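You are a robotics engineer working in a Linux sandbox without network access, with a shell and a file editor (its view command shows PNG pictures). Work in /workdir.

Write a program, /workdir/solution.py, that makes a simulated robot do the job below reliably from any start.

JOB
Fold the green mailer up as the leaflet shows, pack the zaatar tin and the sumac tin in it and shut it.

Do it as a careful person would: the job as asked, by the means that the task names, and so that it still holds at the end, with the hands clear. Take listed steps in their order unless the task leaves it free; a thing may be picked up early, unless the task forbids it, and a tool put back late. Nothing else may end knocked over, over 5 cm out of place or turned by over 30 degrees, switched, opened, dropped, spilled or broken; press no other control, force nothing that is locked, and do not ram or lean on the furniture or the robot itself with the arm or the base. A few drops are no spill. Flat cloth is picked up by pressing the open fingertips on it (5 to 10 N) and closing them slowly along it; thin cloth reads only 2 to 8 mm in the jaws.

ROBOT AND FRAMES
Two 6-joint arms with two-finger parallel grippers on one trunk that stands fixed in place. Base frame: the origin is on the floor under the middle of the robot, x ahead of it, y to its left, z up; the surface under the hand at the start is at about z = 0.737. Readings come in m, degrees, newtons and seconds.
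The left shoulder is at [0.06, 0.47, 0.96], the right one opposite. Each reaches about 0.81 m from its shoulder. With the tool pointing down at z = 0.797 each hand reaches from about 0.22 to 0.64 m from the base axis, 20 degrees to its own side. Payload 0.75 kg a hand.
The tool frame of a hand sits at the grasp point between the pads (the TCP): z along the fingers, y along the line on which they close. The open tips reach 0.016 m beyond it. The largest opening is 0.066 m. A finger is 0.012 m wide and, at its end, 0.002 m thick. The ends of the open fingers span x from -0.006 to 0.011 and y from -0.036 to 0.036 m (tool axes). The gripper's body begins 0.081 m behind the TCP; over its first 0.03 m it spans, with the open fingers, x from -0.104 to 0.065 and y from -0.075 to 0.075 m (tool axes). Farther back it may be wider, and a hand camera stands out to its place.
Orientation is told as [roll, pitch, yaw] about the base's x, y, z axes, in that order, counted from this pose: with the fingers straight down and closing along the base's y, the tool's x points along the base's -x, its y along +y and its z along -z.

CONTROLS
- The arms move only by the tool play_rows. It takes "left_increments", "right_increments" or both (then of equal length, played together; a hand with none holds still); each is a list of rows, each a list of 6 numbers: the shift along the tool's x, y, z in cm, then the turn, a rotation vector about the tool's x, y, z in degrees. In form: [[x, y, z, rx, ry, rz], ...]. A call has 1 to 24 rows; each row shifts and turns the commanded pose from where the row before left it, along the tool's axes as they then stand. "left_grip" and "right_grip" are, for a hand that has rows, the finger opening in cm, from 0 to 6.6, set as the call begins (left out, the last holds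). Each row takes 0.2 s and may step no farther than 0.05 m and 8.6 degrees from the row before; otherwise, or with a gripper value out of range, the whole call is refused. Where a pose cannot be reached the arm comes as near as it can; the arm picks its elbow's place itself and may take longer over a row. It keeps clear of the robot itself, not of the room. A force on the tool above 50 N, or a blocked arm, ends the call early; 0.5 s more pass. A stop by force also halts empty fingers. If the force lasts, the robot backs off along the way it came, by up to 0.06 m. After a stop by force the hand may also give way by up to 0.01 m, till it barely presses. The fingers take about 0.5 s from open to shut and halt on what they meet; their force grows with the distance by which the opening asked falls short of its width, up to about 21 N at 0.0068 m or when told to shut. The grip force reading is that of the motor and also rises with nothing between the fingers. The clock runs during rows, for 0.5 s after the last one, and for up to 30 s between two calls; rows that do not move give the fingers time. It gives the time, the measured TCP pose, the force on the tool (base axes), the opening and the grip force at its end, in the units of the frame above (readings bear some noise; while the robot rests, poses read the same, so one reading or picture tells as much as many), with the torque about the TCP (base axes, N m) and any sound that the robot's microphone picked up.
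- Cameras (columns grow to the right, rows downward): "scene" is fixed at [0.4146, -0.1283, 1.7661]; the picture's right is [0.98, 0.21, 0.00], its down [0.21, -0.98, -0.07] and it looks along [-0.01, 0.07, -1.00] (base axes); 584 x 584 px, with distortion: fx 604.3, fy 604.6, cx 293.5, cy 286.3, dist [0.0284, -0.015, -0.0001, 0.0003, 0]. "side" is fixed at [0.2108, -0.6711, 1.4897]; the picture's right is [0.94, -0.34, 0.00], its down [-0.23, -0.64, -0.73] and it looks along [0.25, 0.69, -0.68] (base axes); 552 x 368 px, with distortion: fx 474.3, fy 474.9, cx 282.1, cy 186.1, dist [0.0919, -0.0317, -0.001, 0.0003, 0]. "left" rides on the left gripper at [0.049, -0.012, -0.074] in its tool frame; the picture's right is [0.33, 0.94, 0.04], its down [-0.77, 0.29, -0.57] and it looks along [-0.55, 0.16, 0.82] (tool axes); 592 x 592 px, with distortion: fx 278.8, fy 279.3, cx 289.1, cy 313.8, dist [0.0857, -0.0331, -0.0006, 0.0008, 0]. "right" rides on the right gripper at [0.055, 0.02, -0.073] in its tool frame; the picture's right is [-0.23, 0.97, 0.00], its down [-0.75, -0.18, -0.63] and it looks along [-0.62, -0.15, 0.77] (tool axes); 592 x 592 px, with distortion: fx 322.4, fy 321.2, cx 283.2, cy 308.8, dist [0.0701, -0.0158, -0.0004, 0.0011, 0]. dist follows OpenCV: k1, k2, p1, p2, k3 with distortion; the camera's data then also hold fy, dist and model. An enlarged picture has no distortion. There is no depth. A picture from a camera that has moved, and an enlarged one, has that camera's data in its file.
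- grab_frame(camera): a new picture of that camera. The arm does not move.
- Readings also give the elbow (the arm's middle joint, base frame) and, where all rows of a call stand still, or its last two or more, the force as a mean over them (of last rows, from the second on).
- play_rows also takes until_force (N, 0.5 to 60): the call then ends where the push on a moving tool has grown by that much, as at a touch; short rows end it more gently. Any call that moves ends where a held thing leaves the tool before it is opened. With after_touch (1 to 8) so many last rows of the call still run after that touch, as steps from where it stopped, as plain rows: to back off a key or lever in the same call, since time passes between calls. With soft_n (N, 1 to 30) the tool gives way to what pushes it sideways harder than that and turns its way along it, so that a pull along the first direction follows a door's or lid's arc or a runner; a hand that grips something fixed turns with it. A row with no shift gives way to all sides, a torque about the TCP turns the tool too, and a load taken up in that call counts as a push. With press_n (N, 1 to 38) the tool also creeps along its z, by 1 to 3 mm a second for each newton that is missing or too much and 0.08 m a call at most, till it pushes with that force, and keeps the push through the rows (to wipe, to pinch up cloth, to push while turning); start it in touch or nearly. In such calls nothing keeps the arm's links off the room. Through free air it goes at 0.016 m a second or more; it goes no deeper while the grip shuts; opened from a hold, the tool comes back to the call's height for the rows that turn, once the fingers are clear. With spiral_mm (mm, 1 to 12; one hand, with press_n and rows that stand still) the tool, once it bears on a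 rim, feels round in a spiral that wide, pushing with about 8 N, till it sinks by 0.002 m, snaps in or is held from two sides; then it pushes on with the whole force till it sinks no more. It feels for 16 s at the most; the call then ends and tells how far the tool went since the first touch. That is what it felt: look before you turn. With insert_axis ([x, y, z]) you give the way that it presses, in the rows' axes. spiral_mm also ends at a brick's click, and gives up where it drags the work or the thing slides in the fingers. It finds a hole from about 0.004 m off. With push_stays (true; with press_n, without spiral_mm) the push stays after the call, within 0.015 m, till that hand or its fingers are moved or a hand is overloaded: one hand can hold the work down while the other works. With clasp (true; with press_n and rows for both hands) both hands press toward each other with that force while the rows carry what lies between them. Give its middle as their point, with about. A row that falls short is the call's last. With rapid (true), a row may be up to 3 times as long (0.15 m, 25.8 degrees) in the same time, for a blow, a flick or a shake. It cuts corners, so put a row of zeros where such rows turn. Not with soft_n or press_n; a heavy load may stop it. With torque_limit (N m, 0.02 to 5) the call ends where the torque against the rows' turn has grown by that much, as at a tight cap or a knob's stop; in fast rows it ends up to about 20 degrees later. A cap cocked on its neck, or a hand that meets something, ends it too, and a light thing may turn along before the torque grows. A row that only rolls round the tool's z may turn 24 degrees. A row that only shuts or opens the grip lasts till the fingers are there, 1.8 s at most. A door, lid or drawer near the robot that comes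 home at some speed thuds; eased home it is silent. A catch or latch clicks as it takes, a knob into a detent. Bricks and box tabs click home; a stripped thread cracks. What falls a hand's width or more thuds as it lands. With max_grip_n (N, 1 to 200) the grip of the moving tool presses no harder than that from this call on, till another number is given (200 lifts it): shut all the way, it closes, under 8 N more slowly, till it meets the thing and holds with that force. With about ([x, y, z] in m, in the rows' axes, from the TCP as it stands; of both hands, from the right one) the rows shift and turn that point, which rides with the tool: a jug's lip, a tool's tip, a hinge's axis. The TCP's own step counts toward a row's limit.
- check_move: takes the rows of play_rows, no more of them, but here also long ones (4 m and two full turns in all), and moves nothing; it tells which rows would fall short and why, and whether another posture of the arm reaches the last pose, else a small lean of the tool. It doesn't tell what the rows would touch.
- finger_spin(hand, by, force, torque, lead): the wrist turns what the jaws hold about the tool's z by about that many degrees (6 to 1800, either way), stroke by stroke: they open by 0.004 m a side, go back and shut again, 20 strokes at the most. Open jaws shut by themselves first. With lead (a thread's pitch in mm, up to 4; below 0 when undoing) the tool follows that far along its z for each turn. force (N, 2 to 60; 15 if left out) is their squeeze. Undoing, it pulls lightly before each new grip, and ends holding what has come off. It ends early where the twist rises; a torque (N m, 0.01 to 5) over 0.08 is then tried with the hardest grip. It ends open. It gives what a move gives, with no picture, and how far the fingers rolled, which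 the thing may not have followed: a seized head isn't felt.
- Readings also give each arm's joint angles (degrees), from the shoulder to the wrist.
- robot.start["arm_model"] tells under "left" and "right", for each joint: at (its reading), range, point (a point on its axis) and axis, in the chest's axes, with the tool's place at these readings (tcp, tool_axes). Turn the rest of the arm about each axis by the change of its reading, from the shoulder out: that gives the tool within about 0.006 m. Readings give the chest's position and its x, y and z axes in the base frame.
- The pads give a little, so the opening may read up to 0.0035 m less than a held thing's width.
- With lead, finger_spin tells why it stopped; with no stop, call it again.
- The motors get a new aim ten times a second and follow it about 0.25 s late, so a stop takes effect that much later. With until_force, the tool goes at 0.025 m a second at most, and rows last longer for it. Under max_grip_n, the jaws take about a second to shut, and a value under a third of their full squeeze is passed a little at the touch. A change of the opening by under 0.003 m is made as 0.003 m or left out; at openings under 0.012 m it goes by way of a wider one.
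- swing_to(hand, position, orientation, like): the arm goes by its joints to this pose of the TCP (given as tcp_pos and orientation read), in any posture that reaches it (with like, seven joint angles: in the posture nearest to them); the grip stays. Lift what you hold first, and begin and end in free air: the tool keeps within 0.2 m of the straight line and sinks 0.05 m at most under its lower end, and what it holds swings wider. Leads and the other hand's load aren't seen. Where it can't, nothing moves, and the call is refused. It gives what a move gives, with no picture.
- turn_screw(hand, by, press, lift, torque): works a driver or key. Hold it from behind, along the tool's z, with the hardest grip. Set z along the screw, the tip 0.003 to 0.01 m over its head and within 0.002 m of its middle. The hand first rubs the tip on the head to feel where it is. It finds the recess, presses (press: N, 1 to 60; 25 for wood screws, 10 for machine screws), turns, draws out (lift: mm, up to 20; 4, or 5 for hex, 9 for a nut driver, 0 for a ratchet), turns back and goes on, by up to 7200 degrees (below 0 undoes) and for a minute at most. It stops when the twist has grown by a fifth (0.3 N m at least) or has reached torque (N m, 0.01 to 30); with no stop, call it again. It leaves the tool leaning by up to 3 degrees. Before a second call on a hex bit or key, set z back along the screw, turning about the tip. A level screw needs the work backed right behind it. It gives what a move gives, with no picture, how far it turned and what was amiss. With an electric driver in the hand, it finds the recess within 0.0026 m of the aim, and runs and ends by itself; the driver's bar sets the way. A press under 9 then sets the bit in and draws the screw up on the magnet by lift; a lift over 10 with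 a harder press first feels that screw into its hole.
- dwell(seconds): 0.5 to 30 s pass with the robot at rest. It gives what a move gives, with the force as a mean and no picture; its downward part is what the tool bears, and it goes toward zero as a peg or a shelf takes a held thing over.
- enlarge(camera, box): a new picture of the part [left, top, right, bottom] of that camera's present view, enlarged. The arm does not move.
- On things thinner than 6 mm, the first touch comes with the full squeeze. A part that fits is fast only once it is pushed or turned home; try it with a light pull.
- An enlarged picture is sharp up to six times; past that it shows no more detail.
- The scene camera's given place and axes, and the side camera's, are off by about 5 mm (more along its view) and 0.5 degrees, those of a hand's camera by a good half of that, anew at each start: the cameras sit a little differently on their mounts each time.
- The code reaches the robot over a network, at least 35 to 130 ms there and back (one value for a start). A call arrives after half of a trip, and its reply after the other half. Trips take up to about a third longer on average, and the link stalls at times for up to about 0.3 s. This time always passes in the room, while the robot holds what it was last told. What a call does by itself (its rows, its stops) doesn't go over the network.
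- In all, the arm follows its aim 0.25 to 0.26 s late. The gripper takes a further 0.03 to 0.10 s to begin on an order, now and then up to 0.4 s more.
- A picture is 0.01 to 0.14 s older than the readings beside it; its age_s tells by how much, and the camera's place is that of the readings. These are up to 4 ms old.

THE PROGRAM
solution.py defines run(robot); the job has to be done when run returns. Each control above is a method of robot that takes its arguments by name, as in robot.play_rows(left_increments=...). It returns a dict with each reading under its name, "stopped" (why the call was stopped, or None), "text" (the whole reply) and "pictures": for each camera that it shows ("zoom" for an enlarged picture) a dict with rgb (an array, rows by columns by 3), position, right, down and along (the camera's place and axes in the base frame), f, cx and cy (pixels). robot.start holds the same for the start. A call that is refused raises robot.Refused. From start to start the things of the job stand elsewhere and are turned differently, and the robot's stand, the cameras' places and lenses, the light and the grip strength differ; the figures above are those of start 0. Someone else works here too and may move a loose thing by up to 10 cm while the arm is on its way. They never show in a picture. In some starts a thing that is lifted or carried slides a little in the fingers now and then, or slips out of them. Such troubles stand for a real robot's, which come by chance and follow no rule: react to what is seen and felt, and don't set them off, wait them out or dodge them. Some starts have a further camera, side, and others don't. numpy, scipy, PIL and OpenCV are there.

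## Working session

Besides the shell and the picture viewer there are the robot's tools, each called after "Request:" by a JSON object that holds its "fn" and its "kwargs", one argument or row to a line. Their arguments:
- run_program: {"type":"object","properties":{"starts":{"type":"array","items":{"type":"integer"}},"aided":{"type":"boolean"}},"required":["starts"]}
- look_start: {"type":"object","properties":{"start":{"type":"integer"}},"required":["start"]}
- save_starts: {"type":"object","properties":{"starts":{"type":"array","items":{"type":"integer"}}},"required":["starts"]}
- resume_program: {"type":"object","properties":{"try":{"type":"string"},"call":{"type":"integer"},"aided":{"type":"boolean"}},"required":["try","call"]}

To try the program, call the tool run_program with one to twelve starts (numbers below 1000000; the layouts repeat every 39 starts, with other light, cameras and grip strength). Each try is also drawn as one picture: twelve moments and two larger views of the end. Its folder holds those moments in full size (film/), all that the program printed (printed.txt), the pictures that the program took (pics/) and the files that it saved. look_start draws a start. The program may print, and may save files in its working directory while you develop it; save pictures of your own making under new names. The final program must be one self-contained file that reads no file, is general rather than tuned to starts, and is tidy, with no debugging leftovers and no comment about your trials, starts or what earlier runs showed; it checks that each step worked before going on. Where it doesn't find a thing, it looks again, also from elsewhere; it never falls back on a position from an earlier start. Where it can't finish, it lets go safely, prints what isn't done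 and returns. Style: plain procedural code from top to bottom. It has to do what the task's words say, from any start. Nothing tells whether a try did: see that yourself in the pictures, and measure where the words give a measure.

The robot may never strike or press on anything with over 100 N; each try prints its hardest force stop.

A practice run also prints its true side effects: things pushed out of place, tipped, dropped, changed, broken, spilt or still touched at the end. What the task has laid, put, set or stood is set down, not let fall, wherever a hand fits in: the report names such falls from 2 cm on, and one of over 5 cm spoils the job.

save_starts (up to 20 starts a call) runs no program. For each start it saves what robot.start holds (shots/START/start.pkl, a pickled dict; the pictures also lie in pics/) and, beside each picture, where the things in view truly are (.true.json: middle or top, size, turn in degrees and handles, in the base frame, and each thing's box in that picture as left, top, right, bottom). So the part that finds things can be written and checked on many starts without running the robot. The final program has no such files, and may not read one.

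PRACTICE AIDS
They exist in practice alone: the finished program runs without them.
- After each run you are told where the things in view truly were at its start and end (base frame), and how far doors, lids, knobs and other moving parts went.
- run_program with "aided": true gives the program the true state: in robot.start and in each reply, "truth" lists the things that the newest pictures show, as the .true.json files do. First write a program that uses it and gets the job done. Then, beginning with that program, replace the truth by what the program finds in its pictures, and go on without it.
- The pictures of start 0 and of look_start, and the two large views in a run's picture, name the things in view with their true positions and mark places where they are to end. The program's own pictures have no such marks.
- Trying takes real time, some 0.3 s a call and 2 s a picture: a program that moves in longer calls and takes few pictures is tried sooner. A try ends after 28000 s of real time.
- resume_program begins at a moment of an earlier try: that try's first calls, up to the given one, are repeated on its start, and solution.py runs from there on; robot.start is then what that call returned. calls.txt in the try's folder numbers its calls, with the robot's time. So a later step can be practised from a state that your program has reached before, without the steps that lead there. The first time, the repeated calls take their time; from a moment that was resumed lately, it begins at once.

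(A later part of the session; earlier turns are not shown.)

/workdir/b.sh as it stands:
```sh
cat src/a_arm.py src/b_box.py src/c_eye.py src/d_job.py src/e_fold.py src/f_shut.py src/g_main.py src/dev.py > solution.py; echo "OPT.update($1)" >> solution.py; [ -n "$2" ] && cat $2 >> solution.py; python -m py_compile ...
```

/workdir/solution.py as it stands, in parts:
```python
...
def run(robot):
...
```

View /workdir/tmp/m.png

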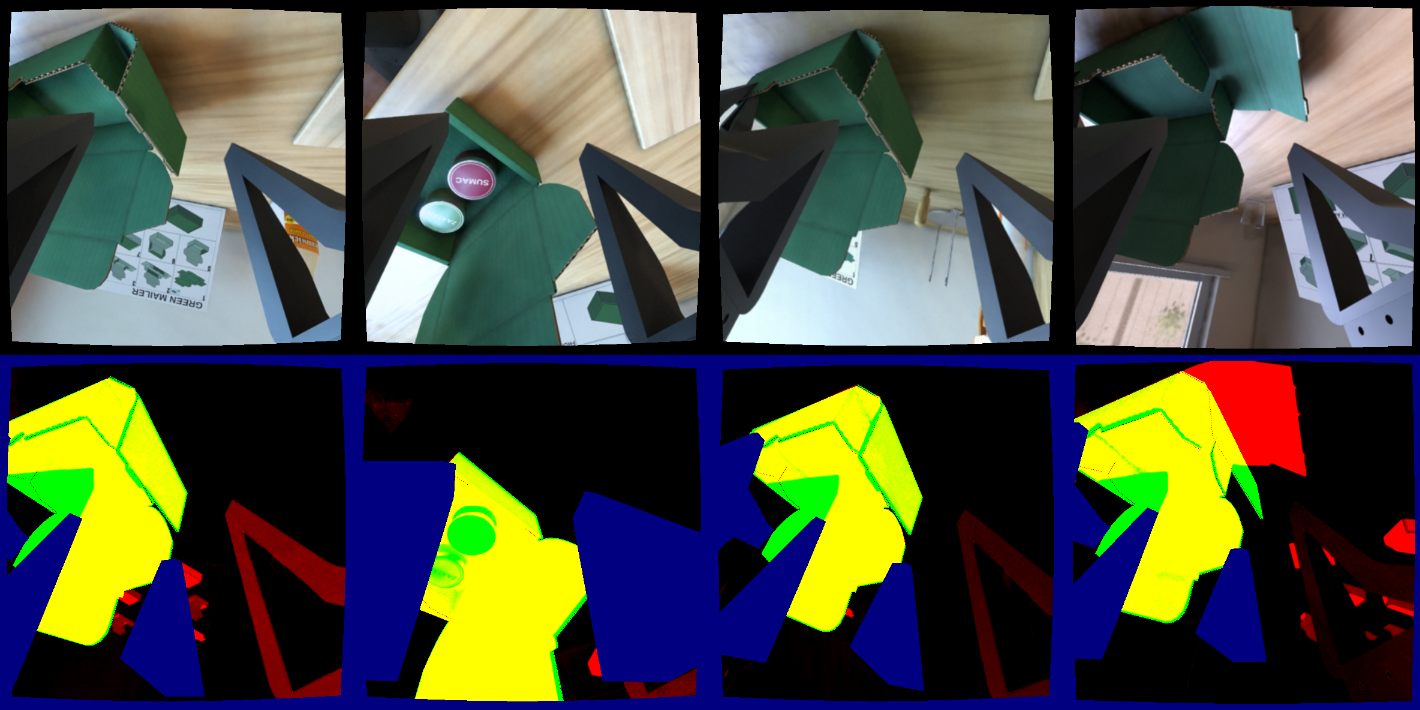

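```bash
cd /workdir && sh b.sh "stop=3,set=dict(zs=0)" && python - <<'EOF'
import re
s=open('/workdir/solution.py').read()
import subprocess
print(subprocess.run('python -m pyflakes /workdir/solution.py',shell=True,capture_output=True,text=True).stdout[-500:])
EOF
cat tmp/dryall.py | head -40
```

```text
import sys,warnings;warnings.simplefilter('ignore')
for f in 'a_arm b_box c_eye d_job e_fold f_shut g_main'.split(): exec(open(f'src/{f}.py').read())
import inspect
np.set_printoptions(suppress=True,precision=0,linewidth=200)
def show(*a,**k): pass
zshow=log=show
def check(*a): pass
here=aimed;S['force']={g:np.zeros(3) for g in HAND};S['adrift']=set()
def opening(g): return max(S['gaps'][g],3)
def move(paths,step=25,grip=None,force=None,rest=1,**o):
    S['gaps'].update(grip or {})
    fr=[f.function for f in inspect.stack(0)[1:] if f.function not in('work','<module>','go','pinch','follow','touch_down','lift_off','twist_through','slide')]
    for g,p in paths.items():
        for T in S['box']@np.reshape(p,(-1,4,4)):
            try: R=reachable(g,T);l=np.linalg.norm(difference(T,R)[3:])
            except Failed: l=99
            S['Q'].setdefault((fr[-1],fr[0],'.LR'[g]),[]).append(np.r_[inverse(g,T),l,body_room(T) if 'body_room' in globals() else 99]);S['aim'][g]=T
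def touch_down(poses,n): move(poses);return poses
def look(side,expected=None,views=VIEWS[:1]):
    S['angles'].update(as_left(side,expected or {}))
    for v in views: work(side,v,grip=66)
    return as_left(side)
def find_tin(n): return S['tins'][n]
def hand_picture(g): pass
def ring_middle(p,n): return n
def go(y,x=305):
    S['board home']=(level((380,-19,750,74)),np.array([108,54]))
    S.update(box=level((x,y,743,0)),table=742,angles=dict.fromkeys(list(PANELS)[1:],0),locked=[],packed=[],aim={},gaps={1:66,-1:66},Q={},tins=dict(zaatar=np.array([330,300,780.]),sumac=np.array([420,300,780.])))
    for g in HAND: S['aim'][g]=mirrored(tool((330,380,960),0,0,-30),g)
    for _,f,*a in STEPS[2:17]: f(*a)
    for k,Q in S['Q'].items():
        Q=np.array(Q);w=[]
        if abs(Q[:,5]).max()>160: w.append(('q6',(Q[:,5]%360).min().round(),(Q[:,5]%360).max().round()))
        if abs(Q[:,3]).max()>120: w.append(('q4',Q[:,3].min().round(),Q[:,3].max().round()))
        if Q[:,6].max()>0.5: w.append(('lean',Q[:,6].max().round(),Q[Q[:,6].argmax(),:6].round().tolist()))
        if Q[:,7].min()<20: w.append(('body',Q[:,7].min().round()))
        if w: print(y,*k,str(w).replace('np.float64',''))
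for y in map(int,sys.argv[1:]): go(y)
```

```bash
cd /workdir && sed -i "s/    S\['board home'\]=.*/    S['board size']=np.array([216,108]);S['clicks']=0/; s/^def go(y/def board_home(): return level((380,-19,750,74))\ndef go(y/" tmp/dryall.py && python tmp/dryall.py -35 -110 | cut -c1-140
```

```text
-35 lift_back_wall hold_down L [('body', (12.0))]
-35 lift_back_wall lift_back_wall L [('body', (12.0))]
-35 fold_ears sweep_ear L [('body', (18.0))]
-35 fold_lid bend_tuck R [('q4', (123.0), (141.0))]
-35 push_box_aside push_box_aside L [('lean', (11.0), [-60.0, 79.0, 11.0, -14.0, 68.0, -147.0])]
-110 lift_back_wall hold_down L [('body', (12.0))]
-110 lift_back_wall lift_back_wall L [('body', (12.0))]
-110 fold_ears sweep_ear L [('body', (11.0))]
-110 fold_ears sweep_ear R [('q6', (184.0), (255.0)), ('lean', (1.0), [23.0, 20.0, 127.0, 40.0, 32.0, -176.0])]
-110 lift_side_wall prise_up R [('q6', (194.0), (216.0))]
-110 lock_side_wall hold_ears L [('q4', (-122.0), (-107.0))]
-110 lock_side_wall iron_top L [('q4', (-123.0), (-111.0))]
-110 fold_lid bend_tuck R [('q4', (123.0), (141.0))]
-110 push_box_aside push_box_aside L [('lean', (11.0), [-60.0, 79.0, 11.0, -14.0, 68.0, -147.0])]
```

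Request:
{"fn": "run_program", "kwargs": {
  "starts": [2,17,22,13,27,30,9,15,28,36],
  "aided": true
}}

```text
start 2: the program ran to its end; ended at 754 s after 604 calls; force stops 0; side effects: tin board was pushed out of place; parcel left front ear is still touched; parcel left back ear is still touched; picture: runs/080_start2/film.png
truly, at the start (base frame, m): green mailer middle [0.238, -0.083, 0.74], turned -77.0 degrees; zaatar tin middle [0.281, 0.164, 0.762], turned 154.0 degrees; green mailer inside top [0.242, -0.082, 0.741], turned -77.0 degrees; sumac tin middle [0.377, 0.149, 0.762], turned 38.0 degrees; narrow beech board middle [0.324, 0.178, 0.744], turned -97.0 degrees; green mailer left back ear middle [0.295, 0.05, 0.74], turned to 0.0 degrees (shut 90.0, open 0.0); green mailer left lid wing middle [0.384, 0.056, 0.74], turned to 0.0 degrees (shut 90.0, open 0.0); green mailer left inner wall middle [0.197, 0.095, 0.74], turned to 0.0 degrees (shut 90.0, open 0.0); green mailer right back ear middle [0.347, -0.176, 0.74], turned to 0.0 degrees (shut 90.0, open 0.0); green mailer left wall top middle [0.204, 0.065, 0.74], turned to 0.0 degrees (shut 90.0, open 0.0); green mailer back wall middle [0.323, -0.063, 0.74], turned to -0.0 degrees (shut 90.0, open 0.0); green mailer left outer wall middle [0.211, 0.035, 0.74], turned to -0.0 degrees (shut 90.0, open 0.0); green mailer right outer wall middle [0.265, -0.2, 0.74], turned to -0.0 degrees (shut 90.0, open 0.0); green mailer right lid wing middle [0.43, -0.143, 0.74], turned to 0.0 degrees (shut 90.0, open 0.0); green mailer right wall top middle [0.272, -0.231, 0.74], turned to 0.0 degrees (shut 90.0, open 0.0); green mailer lid middle [0.405, -0.044, 0.74], turned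 to -0.0 degrees (shut 90.0, open 0.0)
truly, at the end (base frame, m): green mailer middle [0.371, -0.036, 0.74], turned -88.0 degrees; zaatar tin middle [0.287, 0.264, 0.762], turned 153.0 degrees; green mailer inside top [0.375, -0.036, 0.742], turned -88.0 degrees; sumac tin middle [0.383, 0.249, 0.762], turned 37.0 degrees; green mailer left front ear middle [0.337, 0.053, 0.765], turned to 89.6 degrees (shut 90.0, open 0.0); green mailer left back ear middle [0.411, 0.057, 0.773], turned to 85.2 degrees (shut 90.0, open 0.0); green mailer left outer wall middle [0.368, 0.085, 0.74], turned to 0.3 degrees (shut 90.0, open 0.0); green mailer left wall top middle [0.367, 0.116, 0.74], turned to -0.2 degrees (shut 90.0, open 0.0); green mailer right inner wall middle [0.375, -0.172, 0.811], turned to 40.2 degrees (shut 90.0, open 0.0); green mailer front wall middle [0.313, -0.038, 0.767], turned to 92.3 degrees (shut 90.0, open 0.0); green mailer back wall middle [0.439, -0.034, 0.766], turned to 71.8 degrees (shut 90.0, open 0.0); green mailer left lid wing middle [0.463, 0.069, 0.848], turned to 0.0 degrees (shut 90.0, open 0.0); green mailer left inner wall middle [0.366, 0.146, 0.74], turned to 0.1 degrees (shut 90.0, open 0.0); green mailer right wall top middle [0.375, -0.171, 0.781], turned to 7.0 degrees (shut 90.0, open 0.0); green mailer lid middle [0.466, -0.033, 0.847], turned to -0.1 degrees (shut 90.0, open 0.0); green mailer right lid wing middle [0.469, -0.135, 0.848], turned to 1.3 degrees (shut 90.0, open 0.0)
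truly, parts that move: green mailer left back ear turns from 90 (shut) to 0 (open) degrees: 0 at the start, -1.3 to 160.4 on the way, 85.2 at the end; green mailer left lid wing turns from 90 (shut) to 0 (open) degrees: 0 at the start, 0 to 0 on the way, 0 at the end; green mailer left inner wall turns from 90 (shut) to 0 (open) degrees: 0 at the start, 0 to 0.6 on the way, 0.1 at the end; green mailer right back ear turns from 90 (shut) to 0 (open) degrees: 0 at the start, -1.3 to 166.6 on the way, 86.9 at the end; green mailer left wall top turns from 90 (shut) to 0 (open) degrees: 0 at the start, -0.3 to 0.3 on the way, -0.2 at the end; green mailer back wall turns from 90 (shut) to 0 (open) degrees: -0 at the start, -0 to 92.3 on the way, 71.8 at the end; green mailer left outer wall turns from 90 (shut) to 0 (open) degrees: -0 at the start, -1.2 to 0.3 on the way, 0.3 at the end; green mailer right outer wall turns from 90 (shut) to 0 (open) degrees: -0 at the start, -0 to 89.2 on the way, 44.5 at the end
FAIL t 641.4 the walls are not held upright lock_side_wall:1557
FAIL t 697.0 the walls are not held upright lock_side_wall:1557
FAIL t 752.9 the walls are not held upright lock_side_wall:1557

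start 17: the program ran to its end; ended at 1132 s after 974 calls; force stops 0; side effects: none; picture: runs/080_start17/film.png
truly, at the start (base frame, m): green mailer middle [0.304, 0.02, 0.733], turned -49.0 degrees; zaatar tin middle [0.228, 0.294, 0.755], turned -81.0 degrees; green mailer inside top [0.307, 0.023, 0.734], turned -49.0 degrees; sumac tin middle [0.294, 0.312, 0.755], turned 126.0 degrees; green mailer front wall middle [0.239, -0.036, 0.733], turned to 0.0 degrees (shut 90.0, open 0.0); green mailer back wall middle [0.37, 0.077, 0.733], turned to -0.0 degrees (shut 90.0, open 0.0); green mailer right outer wall middle [0.384, -0.071, 0.733], turned to -0.0 degrees (shut 90.0, open 0.0); lunch carrier frame middle [0.454, 0.588, 0.826], turned -172.0 degrees; green mailer right front ear middle [0.316, -0.123, 0.733], turned to -0.0 degrees (shut 90.0, open 0.0); green mailer left outer wall middle [0.225, 0.112, 0.733], turned to -0.0 degrees (shut 90.0, open 0.0); green mailer left front ear middle [0.164, 0.052, 0.733], turned to -0.0 degrees (shut 90.0, open 0.0); green mailer right wall top middle [0.404, -0.094, 0.733], turned to 0.0 degrees (shut 90.0, open 0.0); green mailer right back ear middle [0.445, -0.011, 0.733], turned to 0.0 degrees (shut 90.0, open 0.0); narrow beech board middle [0.27, 0.296, 0.736], turned -80.0 degrees; green mailer left wall top middle [0.205, 0.135, 0.733], turned to 0.0 degrees (shut 90.0, open 0.0); green mailer left back ear middle [0.293, 0.164, 0.733], turned to 0.0 degrees (shut 90.0, open 0.0)
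truly, at the end (base frame, m): green mailer middle [0.363, -0.008, 0.733], turned -90.0 degrees; zaatar tin middle [0.366, -0.046, 0.749], turned -144.0 degrees; green mailer inside top [0.367, -0.008, 0.734], turned -90.0 degrees; sumac tin middle [0.371, 0.027, 0.749], turned 64.0 degrees; narrow beech board middle [0.27, 0.302, 0.736], turned -80.0 degrees; lunch carrier frame middle [0.454, 0.588, 0.826], turned -172.0 degrees; green mailer right wall top middle [0.363, -0.099, 0.789], turned to 80.1 degrees (shut 90.0, open 0.0); green mailer right outer wall middle [0.363, -0.102, 0.761], turned to 89.6 degrees (shut 90.0, open 0.0); green mailer right front ear middle [0.33, -0.099, 0.76], turned to 89.5 degrees (shut 90.0, open 0.0); green mailer right inner wall middle [0.363, -0.095, 0.762], turned to 99.0 degrees (shut 90.0, open 0.0); green mailer left wall top middle [0.363, 0.082, 0.788], turned to 92.4 degrees (shut 90.0, open 0.0); green mailer right lid wing middle [0.363, -0.091, 0.766], turned to 88.9 degrees (shut 90.0, open 0.0); green mailer right back ear middle [0.395, -0.099, 0.759], turned to 89.5 degrees (shut 90.0, open 0.0); green mailer left outer wall middle [0.363, 0.085, 0.761], turned to 89.5 degrees (shut 90.0, open 0.0); green mailer left front ear middle [0.329, 0.082, 0.76], turned to 89.5 degrees (shut 90.0, open 0.0); green mailer left inner wall middle [0.363, 0.078, 0.761], turned to 86.9 degrees (shut 90.0, open 0.0)
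truly, parts that move: green mailer front wall turns from 90 (shut) to 0 (open) degrees: 0 at the start, 0 to 92 on the way, 89.3 at the end; green mailer back wall turns from 90 (shut) to 0 (open) degrees: -0 at the start, -0 to 92.3 on the way, 91.1 at the end; green mailer right outer wall turns from 90 (shut) to 0 (open) degrees: -0 at the start, -0 to 91.2 on the way, 89.6 at the end; green mailer right front ear turns from 90 (shut) to 0 (open) degrees: -0 at the start, -0 to 172 on the way, 89.5 at the end; green mailer left outer wall turns from 90 (shut) to 0 (open) degrees: -0 at the start, -0.6 to 90.5 on the way, 89.5 at the end; green mailer left front ear turns from 90 (shut) to 0 (open) degrees: -0 at the start, -0 to 172 on the way, 89.5 at the end; green mailer right wall top turns from 90 (shut) to 0 (open) degrees: 0 at the start, -0.1 to 92.3 on the way, 80.1 at the end; green mailer right back ear turns from 90 (shut) to 0 (open) degrees: 0 at the start, -1.1 to 157.3 on the way, 89.5 at the end

start 22: the program ran to its end; ended at 714 s after 630 calls; force stops 0; side effects: tin board was pushed out of place; parcel left front ear is still touched; parcel left back ear is still touched; picture: runs/080_start22/film.png
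truly, at the start (base frame, m): green mailer middle [0.337, -0.294, 0.742], turned -96.0 degrees; zaatar tin middle [0.349, -0.023, 0.765], turned 43.0 degrees; green mailer inside top [0.341, -0.294, 0.744], turned -96.0 degrees; sumac tin middle [0.458, -0.005, 0.765], turned -46.0 degrees; green mailer left inner wall middle [0.354, -0.112, 0.742], turned to 0.0 degrees (shut 90.0, open 0.0); narrow beech board middle [0.416, 0.007, 0.746], turned -79.0 degrees; green mailer left wall top middle [0.351, -0.143, 0.742], turned to 0.0 degrees (shut 90.0, open 0.0); green mailer left front ear middle [0.263, -0.17, 0.742], turned to -0.0 degrees (shut 90.0, open 0.0); green mailer left outer wall middle [0.348, -0.173, 0.742], turned to -0.0 degrees (shut 90.0, open 0.0); green mailer right back ear middle [0.41, -0.417, 0.742], turned to 0.0 degrees (shut 90.0, open 0.0); green mailer right wall top middle [0.322, -0.445, 0.742], turned to 0.0 degrees (shut 90.0, open 0.0); green mailer right outer wall middle [0.325, -0.414, 0.742], turned to -0.0 degrees (shut 90.0, open 0.0); green mailer right inner wall middle [0.319, -0.475, 0.742], turned to 0.0 degrees (shut 90.0, open 0.0); green mailer left back ear middle [0.433, -0.187, 0.742], turned to 0.0 degrees (shut 90.0, open 0.0); green mailer right lid wing middle [0.499, -0.412, 0.742], turned to 0.0 degrees (shut 90.0, open 0.0); green mailer right front ear middle [0.241, -0.401, 0.742], turned to -0.0 degrees (shut 90.0, open 0.0)
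truly, at the end (base frame, m): green mailer middle [0.395, -0.03, 0.742], turned -96.0 degrees; zaatar tin middle [0.35, 0.247, 0.765], turned 44.0 degrees; green mailer inside top [0.399, -0.03, 0.744], turned -96.0 degrees; sumac tin middle [0.459, 0.267, 0.765], turned -46.0 degrees; green mailer left front ear middle [0.372, 0.064, 0.767], turned to 89.0 degrees (shut 90.0, open 0.0); green mailer left back ear middle [0.444, 0.056, 0.774], turned to 88.3 degrees (shut 90.0, open 0.0); green mailer left outer wall middle [0.407, 0.091, 0.742], turned to 0.0 degrees (shut 90.0, open 0.0); green mailer left wall top middle [0.411, 0.121, 0.742], turned to -0.3 degrees (shut 90.0, open 0.0); green mailer right inner wall middle [0.38, -0.164, 0.814], turned to 23.6 degrees (shut 90.0, open 0.0); green mailer front wall middle [0.337, -0.024, 0.77], turned to 92.3 degrees (shut 90.0, open 0.0); green mailer left lid wing middle [0.493, 0.063, 0.853], turned to 0.0 degrees (shut 90.0, open 0.0); green mailer back wall middle [0.46, -0.037, 0.769], turned to 75.6 degrees (shut 90.0, open 0.0); green mailer left inner wall middle [0.414, 0.152, 0.742], turned to 0.2 degrees (shut 90.0, open 0.0); green mailer lid middle [0.482, -0.039, 0.851], turned to -0.5 degrees (shut 90.0, open 0.0); green mailer right wall top middle [0.381, -0.163, 0.784], turned to 20.7 degrees (shut 90.0, open 0.0); green mailer right lid wing middle [0.471, -0.14, 0.853], turned to 1.3 degrees (shut 90.0, open 0.0)
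truly, parts that move: green mailer left inner wall turns from 90 (shut) to 0 (open) degrees: 0 at the start, 0 to 0.5 on the way, 0.2 at the end; green mailer left wall top turns from 90 (shut) to 0 (open) degrees: 0 at the start, -0.3 to 0 on the way, -0.3 at the end; green mailer left front ear turns from 90 (shut) to 0 (open) degrees: -0 at the start, -0 to 172 on the way, 89 at the end; green mailer left outer wall turns from 90 (shut) to 0 (open) degrees: -0 at the start, -0.7 to 0.2 on the way, 0 at the end; green mailer right back ear turns from 90 (shut) to 0 (open) degrees: 0 at the start, -0.8 to 162.6 on the way, 84.2 at the end; green mailer right wall top turns from 90 (shut) to 0 (open) degrees: 0 at the start, -0.1 to 36.6 on the way, 20.7 at the end; green mailer right outer wall turns from 90 (shut) to 0 (open) degrees: -0 at the start, -0 to 91.4 on the way, 44.8 at the end; green mailer right inner wall turns from 90 (shut) to 0 (open) degrees: 0 at the start, 0 to 51.8 on the way, 23.6 at the end
FAIL t 611.4 the walls are not held upright lock_side_wall:1557
FAIL t 662.5 the walls are not held upright lock_side_wall:1557
FAIL t 712.9 the walls are not held upright lock_side_wall:1557

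start 13: the program ran to its end; ended at 1184 s after 1032 calls; force stops 0; side effects: none; picture: runs/080_start13/film.png
truly, at the start (base frame, m): green mailer middle [0.345, -0.273, 0.742], turned -85.0 degrees; zaatar tin middle [0.43, 0.032, 0.765], turned -124.0 degrees; green mailer inside top [0.349, -0.273, 0.743], turned -85.0 degrees; sumac tin middle [0.327, 0.077, 0.765], turned -110.0 degrees; green mailer right back ear middle [0.44, -0.382, 0.742], turned to 0.0 degrees (shut 90.0, open 0.0); green mailer right outer wall middle [0.355, -0.394, 0.742], turned to -0.0 degrees (shut 90.0, open 0.0); green mailer right wall top middle [0.357, -0.425, 0.742], turned to 0.0 degrees (shut 90.0, open 0.0); green mailer right inner wall middle [0.36, -0.455, 0.742], turned to 0.0 degrees (shut 90.0, open 0.0); green mailer back wall middle [0.432, -0.267, 0.742], turned to -0.0 degrees (shut 90.0, open 0.0); green mailer right lid wing middle [0.526, -0.361, 0.742], turned to 0.0 degrees (shut 90.0, open 0.0); green mailer right front ear middle [0.27, -0.396, 0.742], turned to -0.0 degrees (shut 90.0, open 0.0); green mailer lid middle [0.516, -0.26, 0.742], turned to -0.0 degrees (shut 90.0, open 0.0); green mailer front wall middle [0.259, -0.28, 0.742], turned to 0.0 degrees (shut 90.0, open 0.0); narrow beech board middle [0.383, 0.055, 0.745], turned -85.0 degrees; green mailer left inner wall middle [0.331, -0.092, 0.742], turned to 0.0 degrees (shut 90.0, open 0.0); green mailer left wall top middle [0.333, -0.122, 0.742], turned to 0.0 degrees (shut 90.0, open 0.0)
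truly, at the end (base frame, m): green mailer middle [0.364, -0.137, 0.742], turned -95.0 degrees; zaatar tin middle [0.372, -0.163, 0.757], turned 172.0 degrees; green mailer right wall top middle [0.356, -0.227, 0.797], turned to 84.2 degrees (shut 90.0, open 0.0); green mailer right outer wall middle [0.356, -0.23, 0.769], turned to 89.5 degrees (shut 90.0, open 0.0); green mailer right lid wing middle [0.357, -0.219, 0.774], turned to 88.9 degrees (shut 90.0, open 0.0); green mailer right inner wall middle [0.357, -0.223, 0.77], turned to 95.0 degrees (shut 90.0, open 0.0); green mailer lid middle [0.364, -0.137, 0.794], turned to 91.1 degrees (shut 90.0, open 0.0); green mailer front wall middle [0.304, -0.132, 0.769], turned to 89.2 degrees (shut 90.0, open 0.0); green mailer tuck flap middle [0.307, -0.132, 0.768], turned to 88.5 degrees (shut 90.0, open 0.0); green mailer back wall middle [0.422, -0.142, 0.769], turned to 91.2 degrees (shut 90.0, open 0.0); green mailer left wall top middle [0.371, -0.047, 0.797], turned to 93.4 degrees (shut 90.0, open 0.0); green mailer left lid wing middle [0.37, -0.055, 0.774], turned to 88.8 degrees (shut 90.0, open 0.0); green mailer left inner wall middle [0.371, -0.051, 0.769], turned to 85.8 degrees (shut 90.0, open 0.0); green mailer left front ear middle [0.338, -0.044, 0.768], turned to 89.5 degrees (shut 90.0, open 0.0); green mailer left outer wall middle [0.371, -0.044, 0.769], turned to 89.5 degrees (shut 90.0, open 0.0); narrow beech board middle [0.374, 0.045, 0.745], turned -85.0 degrees
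truly, parts that move: green mailer right back ear turns from 90 (shut) to 0 (open) degrees: 0 at the start, -1.4 to 163.2 on the way, 89.5 at the end; green mailer right outer wall turns from 90 (shut) to 0 (open) degrees: -0 at the start, -0 to 94.4 on the way, 89.5 at the end; green mailer right wall top turns from 90 (shut) to 0 (open) degrees: 0 at the start, -0.1 to 84.3 on the way, 84.2 at the end; green mailer right inner wall turns from 90 (shut) to 0 (open) degrees: 0 at the start, 0 to 110.7 on the way, 95 at the end; green mailer back wall turns from 90 (shut) to 0 (open) degrees: -0 at the start, -0 to 92.3 on the way, 91.2 at the end; green mailer right lid wing turns from 90 (shut) to 0 (open) degrees: 0 at the start, -0.3 to 98.2 on the way, 88.9 at the end; green mailer right front ear turns from 90 (shut) to 0 (open) degrees: -0 at the start, -0 to 172 on the way, 89.5 at the end; green mailer lid turns from 90 (shut) to 0 (open) degrees: -0 at the start, -3.1 to 91.1 on the way, 91.1 at the end
FAIL t 633.5 the walls are not held upright lock_side_wall:1557

start 27: the program ran to its end; ended at 873 s after 707 calls; force stops 0; side effects: parcel left front ear is still touched; parcel left back ear is still touched; picture: runs/080_start27/film.png
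truly, at the start (base frame, m): green mailer middle [0.327, -0.068, 0.741], turned -85.0 degrees; zaatar tin middle [0.282, 0.284, 0.764], turned -113.0 degrees; green mailer inside top [0.331, -0.067, 0.742], turned -85.0 degrees; sumac tin middle [0.355, 0.295, 0.764], turned 153.0 degrees; green mailer front wall middle [0.241, -0.075, 0.741], turned to 0.0 degrees (shut 90.0, open 0.0); narrow beech board middle [0.328, 0.286, 0.744], turned 80.0 degrees; green mailer left outer wall middle [0.317, 0.053, 0.741], turned to -0.0 degrees (shut 90.0, open 0.0); green mailer left front ear middle [0.233, 0.041, 0.741], turned to -0.0 degrees (shut 90.0, open 0.0); green mailer back wall middle [0.414, -0.061, 0.741], turned to -0.0 degrees (shut 90.0, open 0.0); green mailer left wall top middle [0.315, 0.084, 0.741], turned to 0.0 degrees (shut 90.0, open 0.0); green mailer right front ear middle [0.252, -0.19, 0.741], turned to -0.0 degrees (shut 90.0, open 0.0); green mailer right outer wall middle [0.337, -0.188, 0.741], turned to -0.0 degrees (shut 90.0, open 0.0); green mailer left back ear middle [0.403, 0.055, 0.741], turned to 0.0 degrees (shut 90.0, open 0.0); green mailer left inner wall middle [0.312, 0.114, 0.741], turned to 0.0 degrees (shut 90.0, open 0.0); green mailer right wall top middle [0.34, -0.219, 0.741], turned to 0.0 degrees (shut 90.0, open 0.0); green mailer right back ear middle [0.422, -0.176, 0.741], turned to 0.0 degrees (shut 90.0, open 0.0)
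truly, at the end (base frame, m): green mailer middle [0.396, -0.027, 0.741], turned -97.0 degrees; zaatar tin middle [0.282, 0.284, 0.764], turned -113.0 degrees; green mailer inside top [0.4, -0.028, 0.742], turned -97.0 degrees; sumac tin middle [0.355, 0.295, 0.764], turned 153.0 degrees; green mailer left back ear middle [0.447, 0.057, 0.773], turned to 91.0 degrees (shut 90.0, open 0.0); green mailer left front ear middle [0.375, 0.07, 0.766], turned to 81.3 degrees (shut 90.0, open 0.0); green mailer left outer wall middle [0.41, 0.093, 0.741], turned to 0.3 degrees (shut 90.0, open 0.0); green mailer left wall top middle [0.414, 0.124, 0.741], turned to -0.3 degrees (shut 90.0, open 0.0); green mailer right inner wall middle [0.38, -0.164, 0.811], turned to 39.9 degrees (shut 90.0, open 0.0); green mailer front wall middle [0.338, -0.02, 0.768], turned to 91.6 degrees (shut 90.0, open 0.0); green mailer left lid wing middle [0.495, 0.064, 0.851], turned to -1.0 degrees (shut 90.0, open 0.0); green mailer back wall middle [0.461, -0.035, 0.768], turned to 75.6 degrees (shut 90.0, open 0.0); green mailer left inner wall middle [0.417, 0.154, 0.741], turned to 0.3 degrees (shut 90.0, open 0.0); green mailer lid middle [0.483, -0.037, 0.85], turned to -0.2 degrees (shut 90.0, open 0.0); green mailer right lid wing middle [0.47, -0.139, 0.851], turned to 1.3 degrees (shut 90.0, open 0.0); green mailer right wall top middle [0.38, -0.161, 0.782], turned to 3.8 degrees (shut 90.0, open 0.0)
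truly, parts that move: green mailer front wall turns from 90 (shut) to 0 (open) degrees: 0 at the start, 0 to 91.6 on the way, 91.6 at the end; green mailer left outer wall turns from 90 (shut) to 0 (open) degrees: -0 at the start, -1 to 0.3 on the way, 0.3 at the end; green mailer left front ear turns from 90 (shut) to 0 (open) degrees: -0 at the start, -0 to 172 on the way, 81.3 at the end; green mailer back wall turns from 90 (shut) to 0 (open) degrees: -0 at the start, -0 to 92.3 on the way, 75.6 at the end; green mailer left wall top turns from 90 (shut) to 0 (open) degrees: 0 at the start, -0.5 to 0.2 on the way, -0.3 at the end; green mailer right front ear turns from 90 (shut) to 0 (open) degrees: -0 at the start, -0 to 172 on the way, 90.5 at the end; green mailer right outer wall turns from 90 (shut) to 0 (open) degrees: -0 at the start, -0.4 to 90.2 on the way, 44.3 at the end; green mailer left back ear turns from 90 (shut) to 0 (open) degrees: 0 at the start, -1.6 to 170.4 on the way, 91 at the end
FAIL t 581.7 the card does not come off the table lift_side_wall:1542 lift_panel:1464
FAIL t 738.0 the card does not come off the table lift_side_wall:1542 lift_panel:1464
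FAIL t 871.6 the walls are not held upright lock_side_wall:1557

start 30: the program ran to its end; ended at 1255 s after 1013 calls; force stops 0; side effects: none; picture: runs/080_start30/film.png
truly, at the start (base frame, m): green mailer middle [0.329, -0.273, 0.736], turned -103.0 degrees; zaatar tin middle [0.321, 0.085, 0.76], turned -26.0 degrees; green mailer inside top [0.333, -0.274, 0.738], turned -103.0 degrees; sumac tin middle [0.425, 0.053, 0.76], turned 80.0 degrees; green mailer right back ear middle [0.387, -0.405, 0.736], turned to 0.0 degrees (shut 90.0, open 0.0); green mailer back wall middle [0.414, -0.293, 0.736], turned to -0.0 degrees (shut 90.0, open 0.0); green mailer right outer wall middle [0.302, -0.391, 0.736], turned to -0.0 degrees (shut 90.0, open 0.0); green mailer right wall top middle [0.295, -0.421, 0.736], turned to 0.0 degrees (shut 90.0, open 0.0); green mailer right lid wing middle [0.475, -0.411, 0.736], turned to 0.0 degrees (shut 90.0, open 0.0); green mailer right inner wall middle [0.289, -0.451, 0.736], turned to 0.0 degrees (shut 90.0, open 0.0); green mailer lid middle [0.497, -0.312, 0.736], turned to -0.0 degrees (shut 90.0, open 0.0); green mailer right front ear middle [0.22, -0.367, 0.736], turned to -0.0 degrees (shut 90.0, open 0.0); green mailer front wall middle [0.245, -0.254, 0.736], turned to 0.0 degrees (shut 90.0, open 0.0); green mailer left back ear middle [0.438, -0.179, 0.736], turned to 0.0 degrees (shut 90.0, open 0.0); green mailer left outer wall middle [0.356, -0.155, 0.736], turned to -0.0 degrees (shut 90.0, open 0.0); green mailer left lid wing middle [0.521, -0.212, 0.736], turned to 0.0 degrees (shut 90.0, open 0.0)
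truly, at the end (base frame, m): green mailer middle [0.359, -0.127, 0.736], turned -93.0 degrees; zaatar tin middle [0.363, -0.165, 0.753], turned -88.0 degrees; green mailer inside top [0.363, -0.127, 0.738], turned -93.0 degrees; sumac tin middle [0.366, -0.09, 0.753], turned 16.0 degrees; green mailer right wall top middle [0.354, -0.217, 0.791], turned to 88.6 degrees (shut 90.0, open 0.0); green mailer right outer wall middle [0.354, -0.22, 0.764], turned to 89.5 degrees (shut 90.0, open 0.0); green mailer right lid wing middle [0.354, -0.209, 0.769], turned to 88.8 degrees (shut 90.0, open 0.0); green mailer right inner wall middle [0.354, -0.213, 0.764], turned to 90.7 degrees (shut 90.0, open 0.0); green mailer right front ear middle [0.321, -0.215, 0.763], turned to 89.5 degrees (shut 90.0, open 0.0); green mailer right back ear middle [0.386, -0.218, 0.762], turned to 89.5 degrees (shut 90.0, open 0.0); green mailer lid middle [0.359, -0.127, 0.789], turned to 90.9 degrees (shut 90.0, open 0.0); green mailer front wall middle [0.3, -0.123, 0.764], turned to 89.1 degrees (shut 90.0, open 0.0); green mailer tuck flap middle [0.303, -0.123, 0.763], turned to 88.6 degrees (shut 90.0, open 0.0); green mailer back wall middle [0.417, -0.13, 0.764], turned to 91.3 degrees (shut 90.0, open 0.0); narrow beech board middle [0.354, 0.082, 0.74], turned -106.0 degrees; green mailer left wall top middle [0.364, -0.037, 0.791], turned to 88.3 degrees (shut 90.0, open 0.0)
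truly, parts that move: green mailer right back ear turns from 90 (shut) to 0 (open) degrees: 0 at the start, -1.2 to 162.2 on the way, 89.5 at the end; green mailer back wall turns from 90 (shut) to 0 (open) degrees: -0 at the start, -0 to 92.3 on the way, 91.3 at the end; green mailer right outer wall turns from 90 (shut) to 0 (open) degrees: -0 at the start, -0 to 94.4 on the way, 89.5 at the end; green mailer right wall top turns from 90 (shut) to 0 (open) degrees: 0 at the start, -0.7 to 88.7 on the way, 88.6 at the end; green mailer right lid wing turns from 90 (shut) to 0 (open) degrees: 0 at the start, -1.1 to 99.1 on the way, 88.8 at the end; green mailer right inner wall turns from 90 (shut) to 0 (open) degrees: 0 at the start, 0 to 110 on the way, 90.7 at the end; green mailer lid turns from 90 (shut) to 0 (open) degrees: -0 at the start, -1.9 to 90.9 on the way, 90.9 at the end; green mailer right front ear turns from 90 (shut) to 0 (open) degrees: -0 at the start, -0 to 172 on the way, 89.5 at the end

start 9: the program ran to its end; ended at 703 s after 620 calls; force stops 0; side effects: tin board was pushed out of place; parcel left front ear is still touched; parcel left back ear is still touched; picture: runs/080_start9/film.png
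truly, at the start (base frame, m): green mailer middle [0.274, -0.244, 0.733], turned -99.0 degrees; zaatar tin middle [0.331, 0.087, 0.755], turned 63.0 degrees; green mailer inside top [0.278, -0.245, 0.735], turned -99.0 degrees; sumac tin middle [0.432, 0.082, 0.755], turned -162.0 degrees; green mailer back wall middle [0.36, -0.257, 0.733], turned to -0.0 degrees (shut 90.0, open 0.0); green mailer lid middle [0.444, -0.27, 0.733], turned to -0.0 degrees (shut 90.0, open 0.0); green mailer right lid wing middle [0.43, -0.372, 0.733], turned to 0.0 degrees (shut 90.0, open 0.0); green mailer right back ear middle [0.341, -0.372, 0.733], turned to 0.0 degrees (shut 90.0, open 0.0); green mailer tuck flap middle [0.524, -0.283, 0.733], turned to -0.0 degrees (shut 90.0, open 0.0); green mailer right outer wall middle [0.256, -0.364, 0.733], turned to -0.0 degrees (shut 90.0, open 0.0); green mailer right wall top middle [0.251, -0.394, 0.733], turned to 0.0 degrees (shut 90.0, open 0.0); green mailer left lid wing middle [0.461, -0.17, 0.733], turned to 0.0 degrees (shut 90.0, open 0.0); green mailer left back ear middle [0.376, -0.143, 0.733], turned to 0.0 degrees (shut 90.0, open 0.0); green mailer right inner wall middle [0.246, -0.424, 0.733], turned to 0.0 degrees (shut 90.0, open 0.0); mailer leaflet middle [0.656, -0.295, 0.864], turned -102.0 degrees; narrow beech board middle [0.376, 0.082, 0.737], turned -111.0 degrees
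truly, at the end (base frame, m): green mailer middle [0.385, -0.036, 0.733], turned -92.0 degrees; zaatar tin middle [0.326, 0.319, 0.755], turned 61.0 degrees; green mailer inside top [0.389, -0.036, 0.735], turned -92.0 degrees; sumac tin middle [0.427, 0.31, 0.755], turned -164.0 degrees; green mailer left front ear middle [0.354, 0.06, 0.759], turned to 78.8 degrees (shut 90.0, open 0.0); green mailer left back ear middle [0.429, 0.055, 0.766], turned to 85.4 degrees (shut 90.0, open 0.0); green mailer left outer wall middle [0.388, 0.085, 0.734], turned to 0.7 degrees (shut 90.0, open 0.0); green mailer left wall top middle [0.389, 0.116, 0.734], turned to -0.2 degrees (shut 90.0, open 0.0); green mailer right inner wall middle [0.381, -0.17, 0.806], turned to 28.0 degrees (shut 90.0, open 0.0); green mailer front wall middle [0.326, -0.034, 0.76], turned to 91.1 degrees (shut 90.0, open 0.0); green mailer left lid wing middle [0.48, 0.064, 0.842], turned to 0.0 degrees (shut 90.0, open 0.0); green mailer back wall middle [0.452, -0.037, 0.76], turned to 72.9 degrees (shut 90.0, open 0.0); green mailer left inner wall middle [0.39, 0.147, 0.734], turned to 0.2 degrees (shut 90.0, open 0.0); green mailer right wall top middle [0.381, -0.169, 0.776], turned to 18.1 degrees (shut 90.0, open 0.0); green mailer right lid wing middle [0.474, -0.14, 0.842], turned to 1.3 degrees (shut 90.0, open 0.0); green mailer lid middle [0.477, -0.038, 0.841], turned to -0.3 degrees (shut 90.0, open 0.0)
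truly, parts that move: green mailer back wall turns from 90 (shut) to 0 (open) degrees: -0 at the start, -0 to 92.3 on the way, 72.9 at the end; green mailer lid turns from 90 (shut) to 0 (open) degrees: -0 at the start, -0.3 to 14.4 on the way, -0.3 at the end; green mailer right lid wing turns from 90 (shut) to 0 (open) degrees: 0 at the start, 0 to 7.2 on the way, 1.3 at the end; green mailer right back ear turns from 90 (shut) to 0 (open) degrees: 0 at the start, -1.4 to 168.7 on the way, 87 at the end; green mailer tuck flap turns from 90 (shut) to 0 (open) degrees: -0 at the start, -0 to -0 on the way, -0 at the end; green mailer right outer wall turns from 90 (shut) to 0 (open) degrees: -0 at the start, -0.7 to 91.1 on the way, 45.4 at the end; green mailer right wall top turns from 90 (shut) to 0 (open) degrees: 0 at the start, -0.1 to 40.5 on the way, 18.1 at the end; green mailer left lid wing turns from 90 (shut) to 0 (open) degrees: 0 at the start, 0 to 0 on the way, 0 at the end
FAIL t 599.4 the walls are not held upright lock_side_wall:1557
FAIL t 650.3 the walls are not held upright lock_side_wall:1557
FAIL t 701.6 the walls are not held upright lock_side_wall:1557

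start 15: the program ran to its end; ended at 751 s after 621 calls; force stops 0; side effects: tin board was pushed out of place; parcel left front ear is still touched; parcel left back ear is still touched; picture: runs/080_start15/film.png
truly, at the start (base frame, m): green mailer middle [0.354, -0.096, 0.742], turned -86.0 degrees; zaatar tin middle [0.302, 0.198, 0.763], turned -126.0 degrees; green mailer inside top [0.358, -0.096, 0.744], turned -86.0 degrees; sumac tin middle [0.379, 0.204, 0.763], turned -86.0 degrees; narrow beech board middle [0.353, 0.195, 0.745], turned -70.0 degrees; green mailer front wall middle [0.268, -0.102, 0.742], turned to 0.0 degrees (shut 90.0, open 0.0); green mailer right outer wall middle [0.362, -0.217, 0.742], turned to -0.0 degrees (shut 90.0, open 0.0); green mailer right front ear middle [0.277, -0.218, 0.742], turned to -0.0 degrees (shut 90.0, open 0.0); green mailer right wall top middle [0.364, -0.248, 0.742], turned to 0.0 degrees (shut 90.0, open 0.0); green mailer left inner wall middle [0.341, 0.085, 0.742], turned to 0.0 degrees (shut 90.0, open 0.0); green mailer back wall middle [0.44, -0.09, 0.742], turned to -0.0 degrees (shut 90.0, open 0.0); green mailer right back ear middle [0.447, -0.206, 0.742], turned to 0.0 degrees (shut 90.0, open 0.0); green mailer right inner wall middle [0.366, -0.278, 0.742], turned to 0.0 degrees (shut 90.0, open 0.0); green mailer left wall top middle [0.343, 0.055, 0.742], turned to 0.0 degrees (shut 90.0, open 0.0); green mailer left front ear middle [0.261, 0.013, 0.742], turned to -0.0 degrees (shut 90.0, open 0.0); green mailer left outer wall middle [0.345, 0.024, 0.742], turned to -0.0 degrees (shut 90.0, open 0.0)
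truly, at the end (base frame, m): green mailer middle [0.395, -0.015, 0.742], turned -89.0 degrees; zaatar tin middle [0.302, 0.304, 0.763], turned -126.0 degrees; green mailer inside top [0.399, -0.014, 0.744], turned -89.0 degrees; sumac tin middle [0.38, 0.31, 0.763], turned -86.0 degrees; green mailer left front ear middle [0.361, 0.076, 0.768], turned to 86.1 degrees (shut 90.0, open 0.0); green mailer left back ear middle [0.434, 0.076, 0.774], turned to 90.6 degrees (shut 90.0, open 0.0); green mailer left outer wall middle [0.392, 0.106, 0.742], turned to 0.3 degrees (shut 90.0, open 0.0); green mailer left wall top middle [0.392, 0.137, 0.743], turned to -0.2 degrees (shut 90.0, open 0.0); green mailer right inner wall middle [0.398, -0.149, 0.815], turned to 33.7 degrees (shut 90.0, open 0.0); green mailer front wall middle [0.337, -0.016, 0.77], turned to 91.6 degrees (shut 90.0, open 0.0); green mailer left lid wing middle [0.482, 0.09, 0.852], turned to 0.0 degrees (shut 90.0, open 0.0); green mailer back wall middle [0.461, -0.013, 0.769], turned to 74.6 degrees (shut 90.0, open 0.0); green mailer left inner wall middle [0.391, 0.168, 0.743], turned to 0.2 degrees (shut 90.0, open 0.0); green mailer right wall top middle [0.398, -0.148, 0.785], turned to 11.9 degrees (shut 90.0, open 0.0); green mailer lid middle [0.484, -0.013, 0.851], turned to -0.3 degrees (shut 90.0, open 0.0); green mailer right lid wing middle [0.486, -0.115, 0.852], turned to 1.3 degrees (shut 90.0, open 0.0)
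truly, parts that move: green mailer front wall turns from 90 (shut) to 0 (open) degrees: 0 at the start, 0 to 92.3 on the way, 91.6 at the end; green mailer right outer wall turns from 90 (shut) to 0 (open) degrees: -0 at the start, -0 to 92 on the way, 46 at the end; green mailer right front ear turns from 90 (shut) to 0 (open) degrees: -0 at the start, -0 to 172 on the way, 90.6 at the end; green mailer right wall top turns from 90 (shut) to 0 (open) degrees: 0 at the start, -0.2 to 25.2 on the way, 11.9 at the end; green mailer left inner wall turns from 90 (shut) to 0 (open) degrees: 0 at the start, 0 to 0.5 on the way, 0.2 at the end; green mailer back wall turns from 90 (shut) to 0 (open) degrees: -0 at the start, -0 to 92.3 on the way, 74.6 at the end; green mailer right back ear turns from 90 (shut) to 0 (open) degrees: 0 at the start, -1.2 to 166.1 on the way, 86.8 at the end; green mailer right inner wall turns from 90 (shut) to 0 (open) degrees: 0 at the start, 0 to 69.7 on the way, 33.7 at the end
FAIL t 639.4 the walls are not held upright lock_side_wall:1557
FAIL t 694.7 the walls are not held upright lock_side_wall:1557
FAIL t 749.6 the walls are not held upright lock_side_wall:1557

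start 28: the program ran to its end; ended at 856 s after 740 calls; force stops 0; side effects: tin board was pushed out of place; parcel left front ear is still touched; parcel left back ear is still touched; picture: runs/080_start28/film.png
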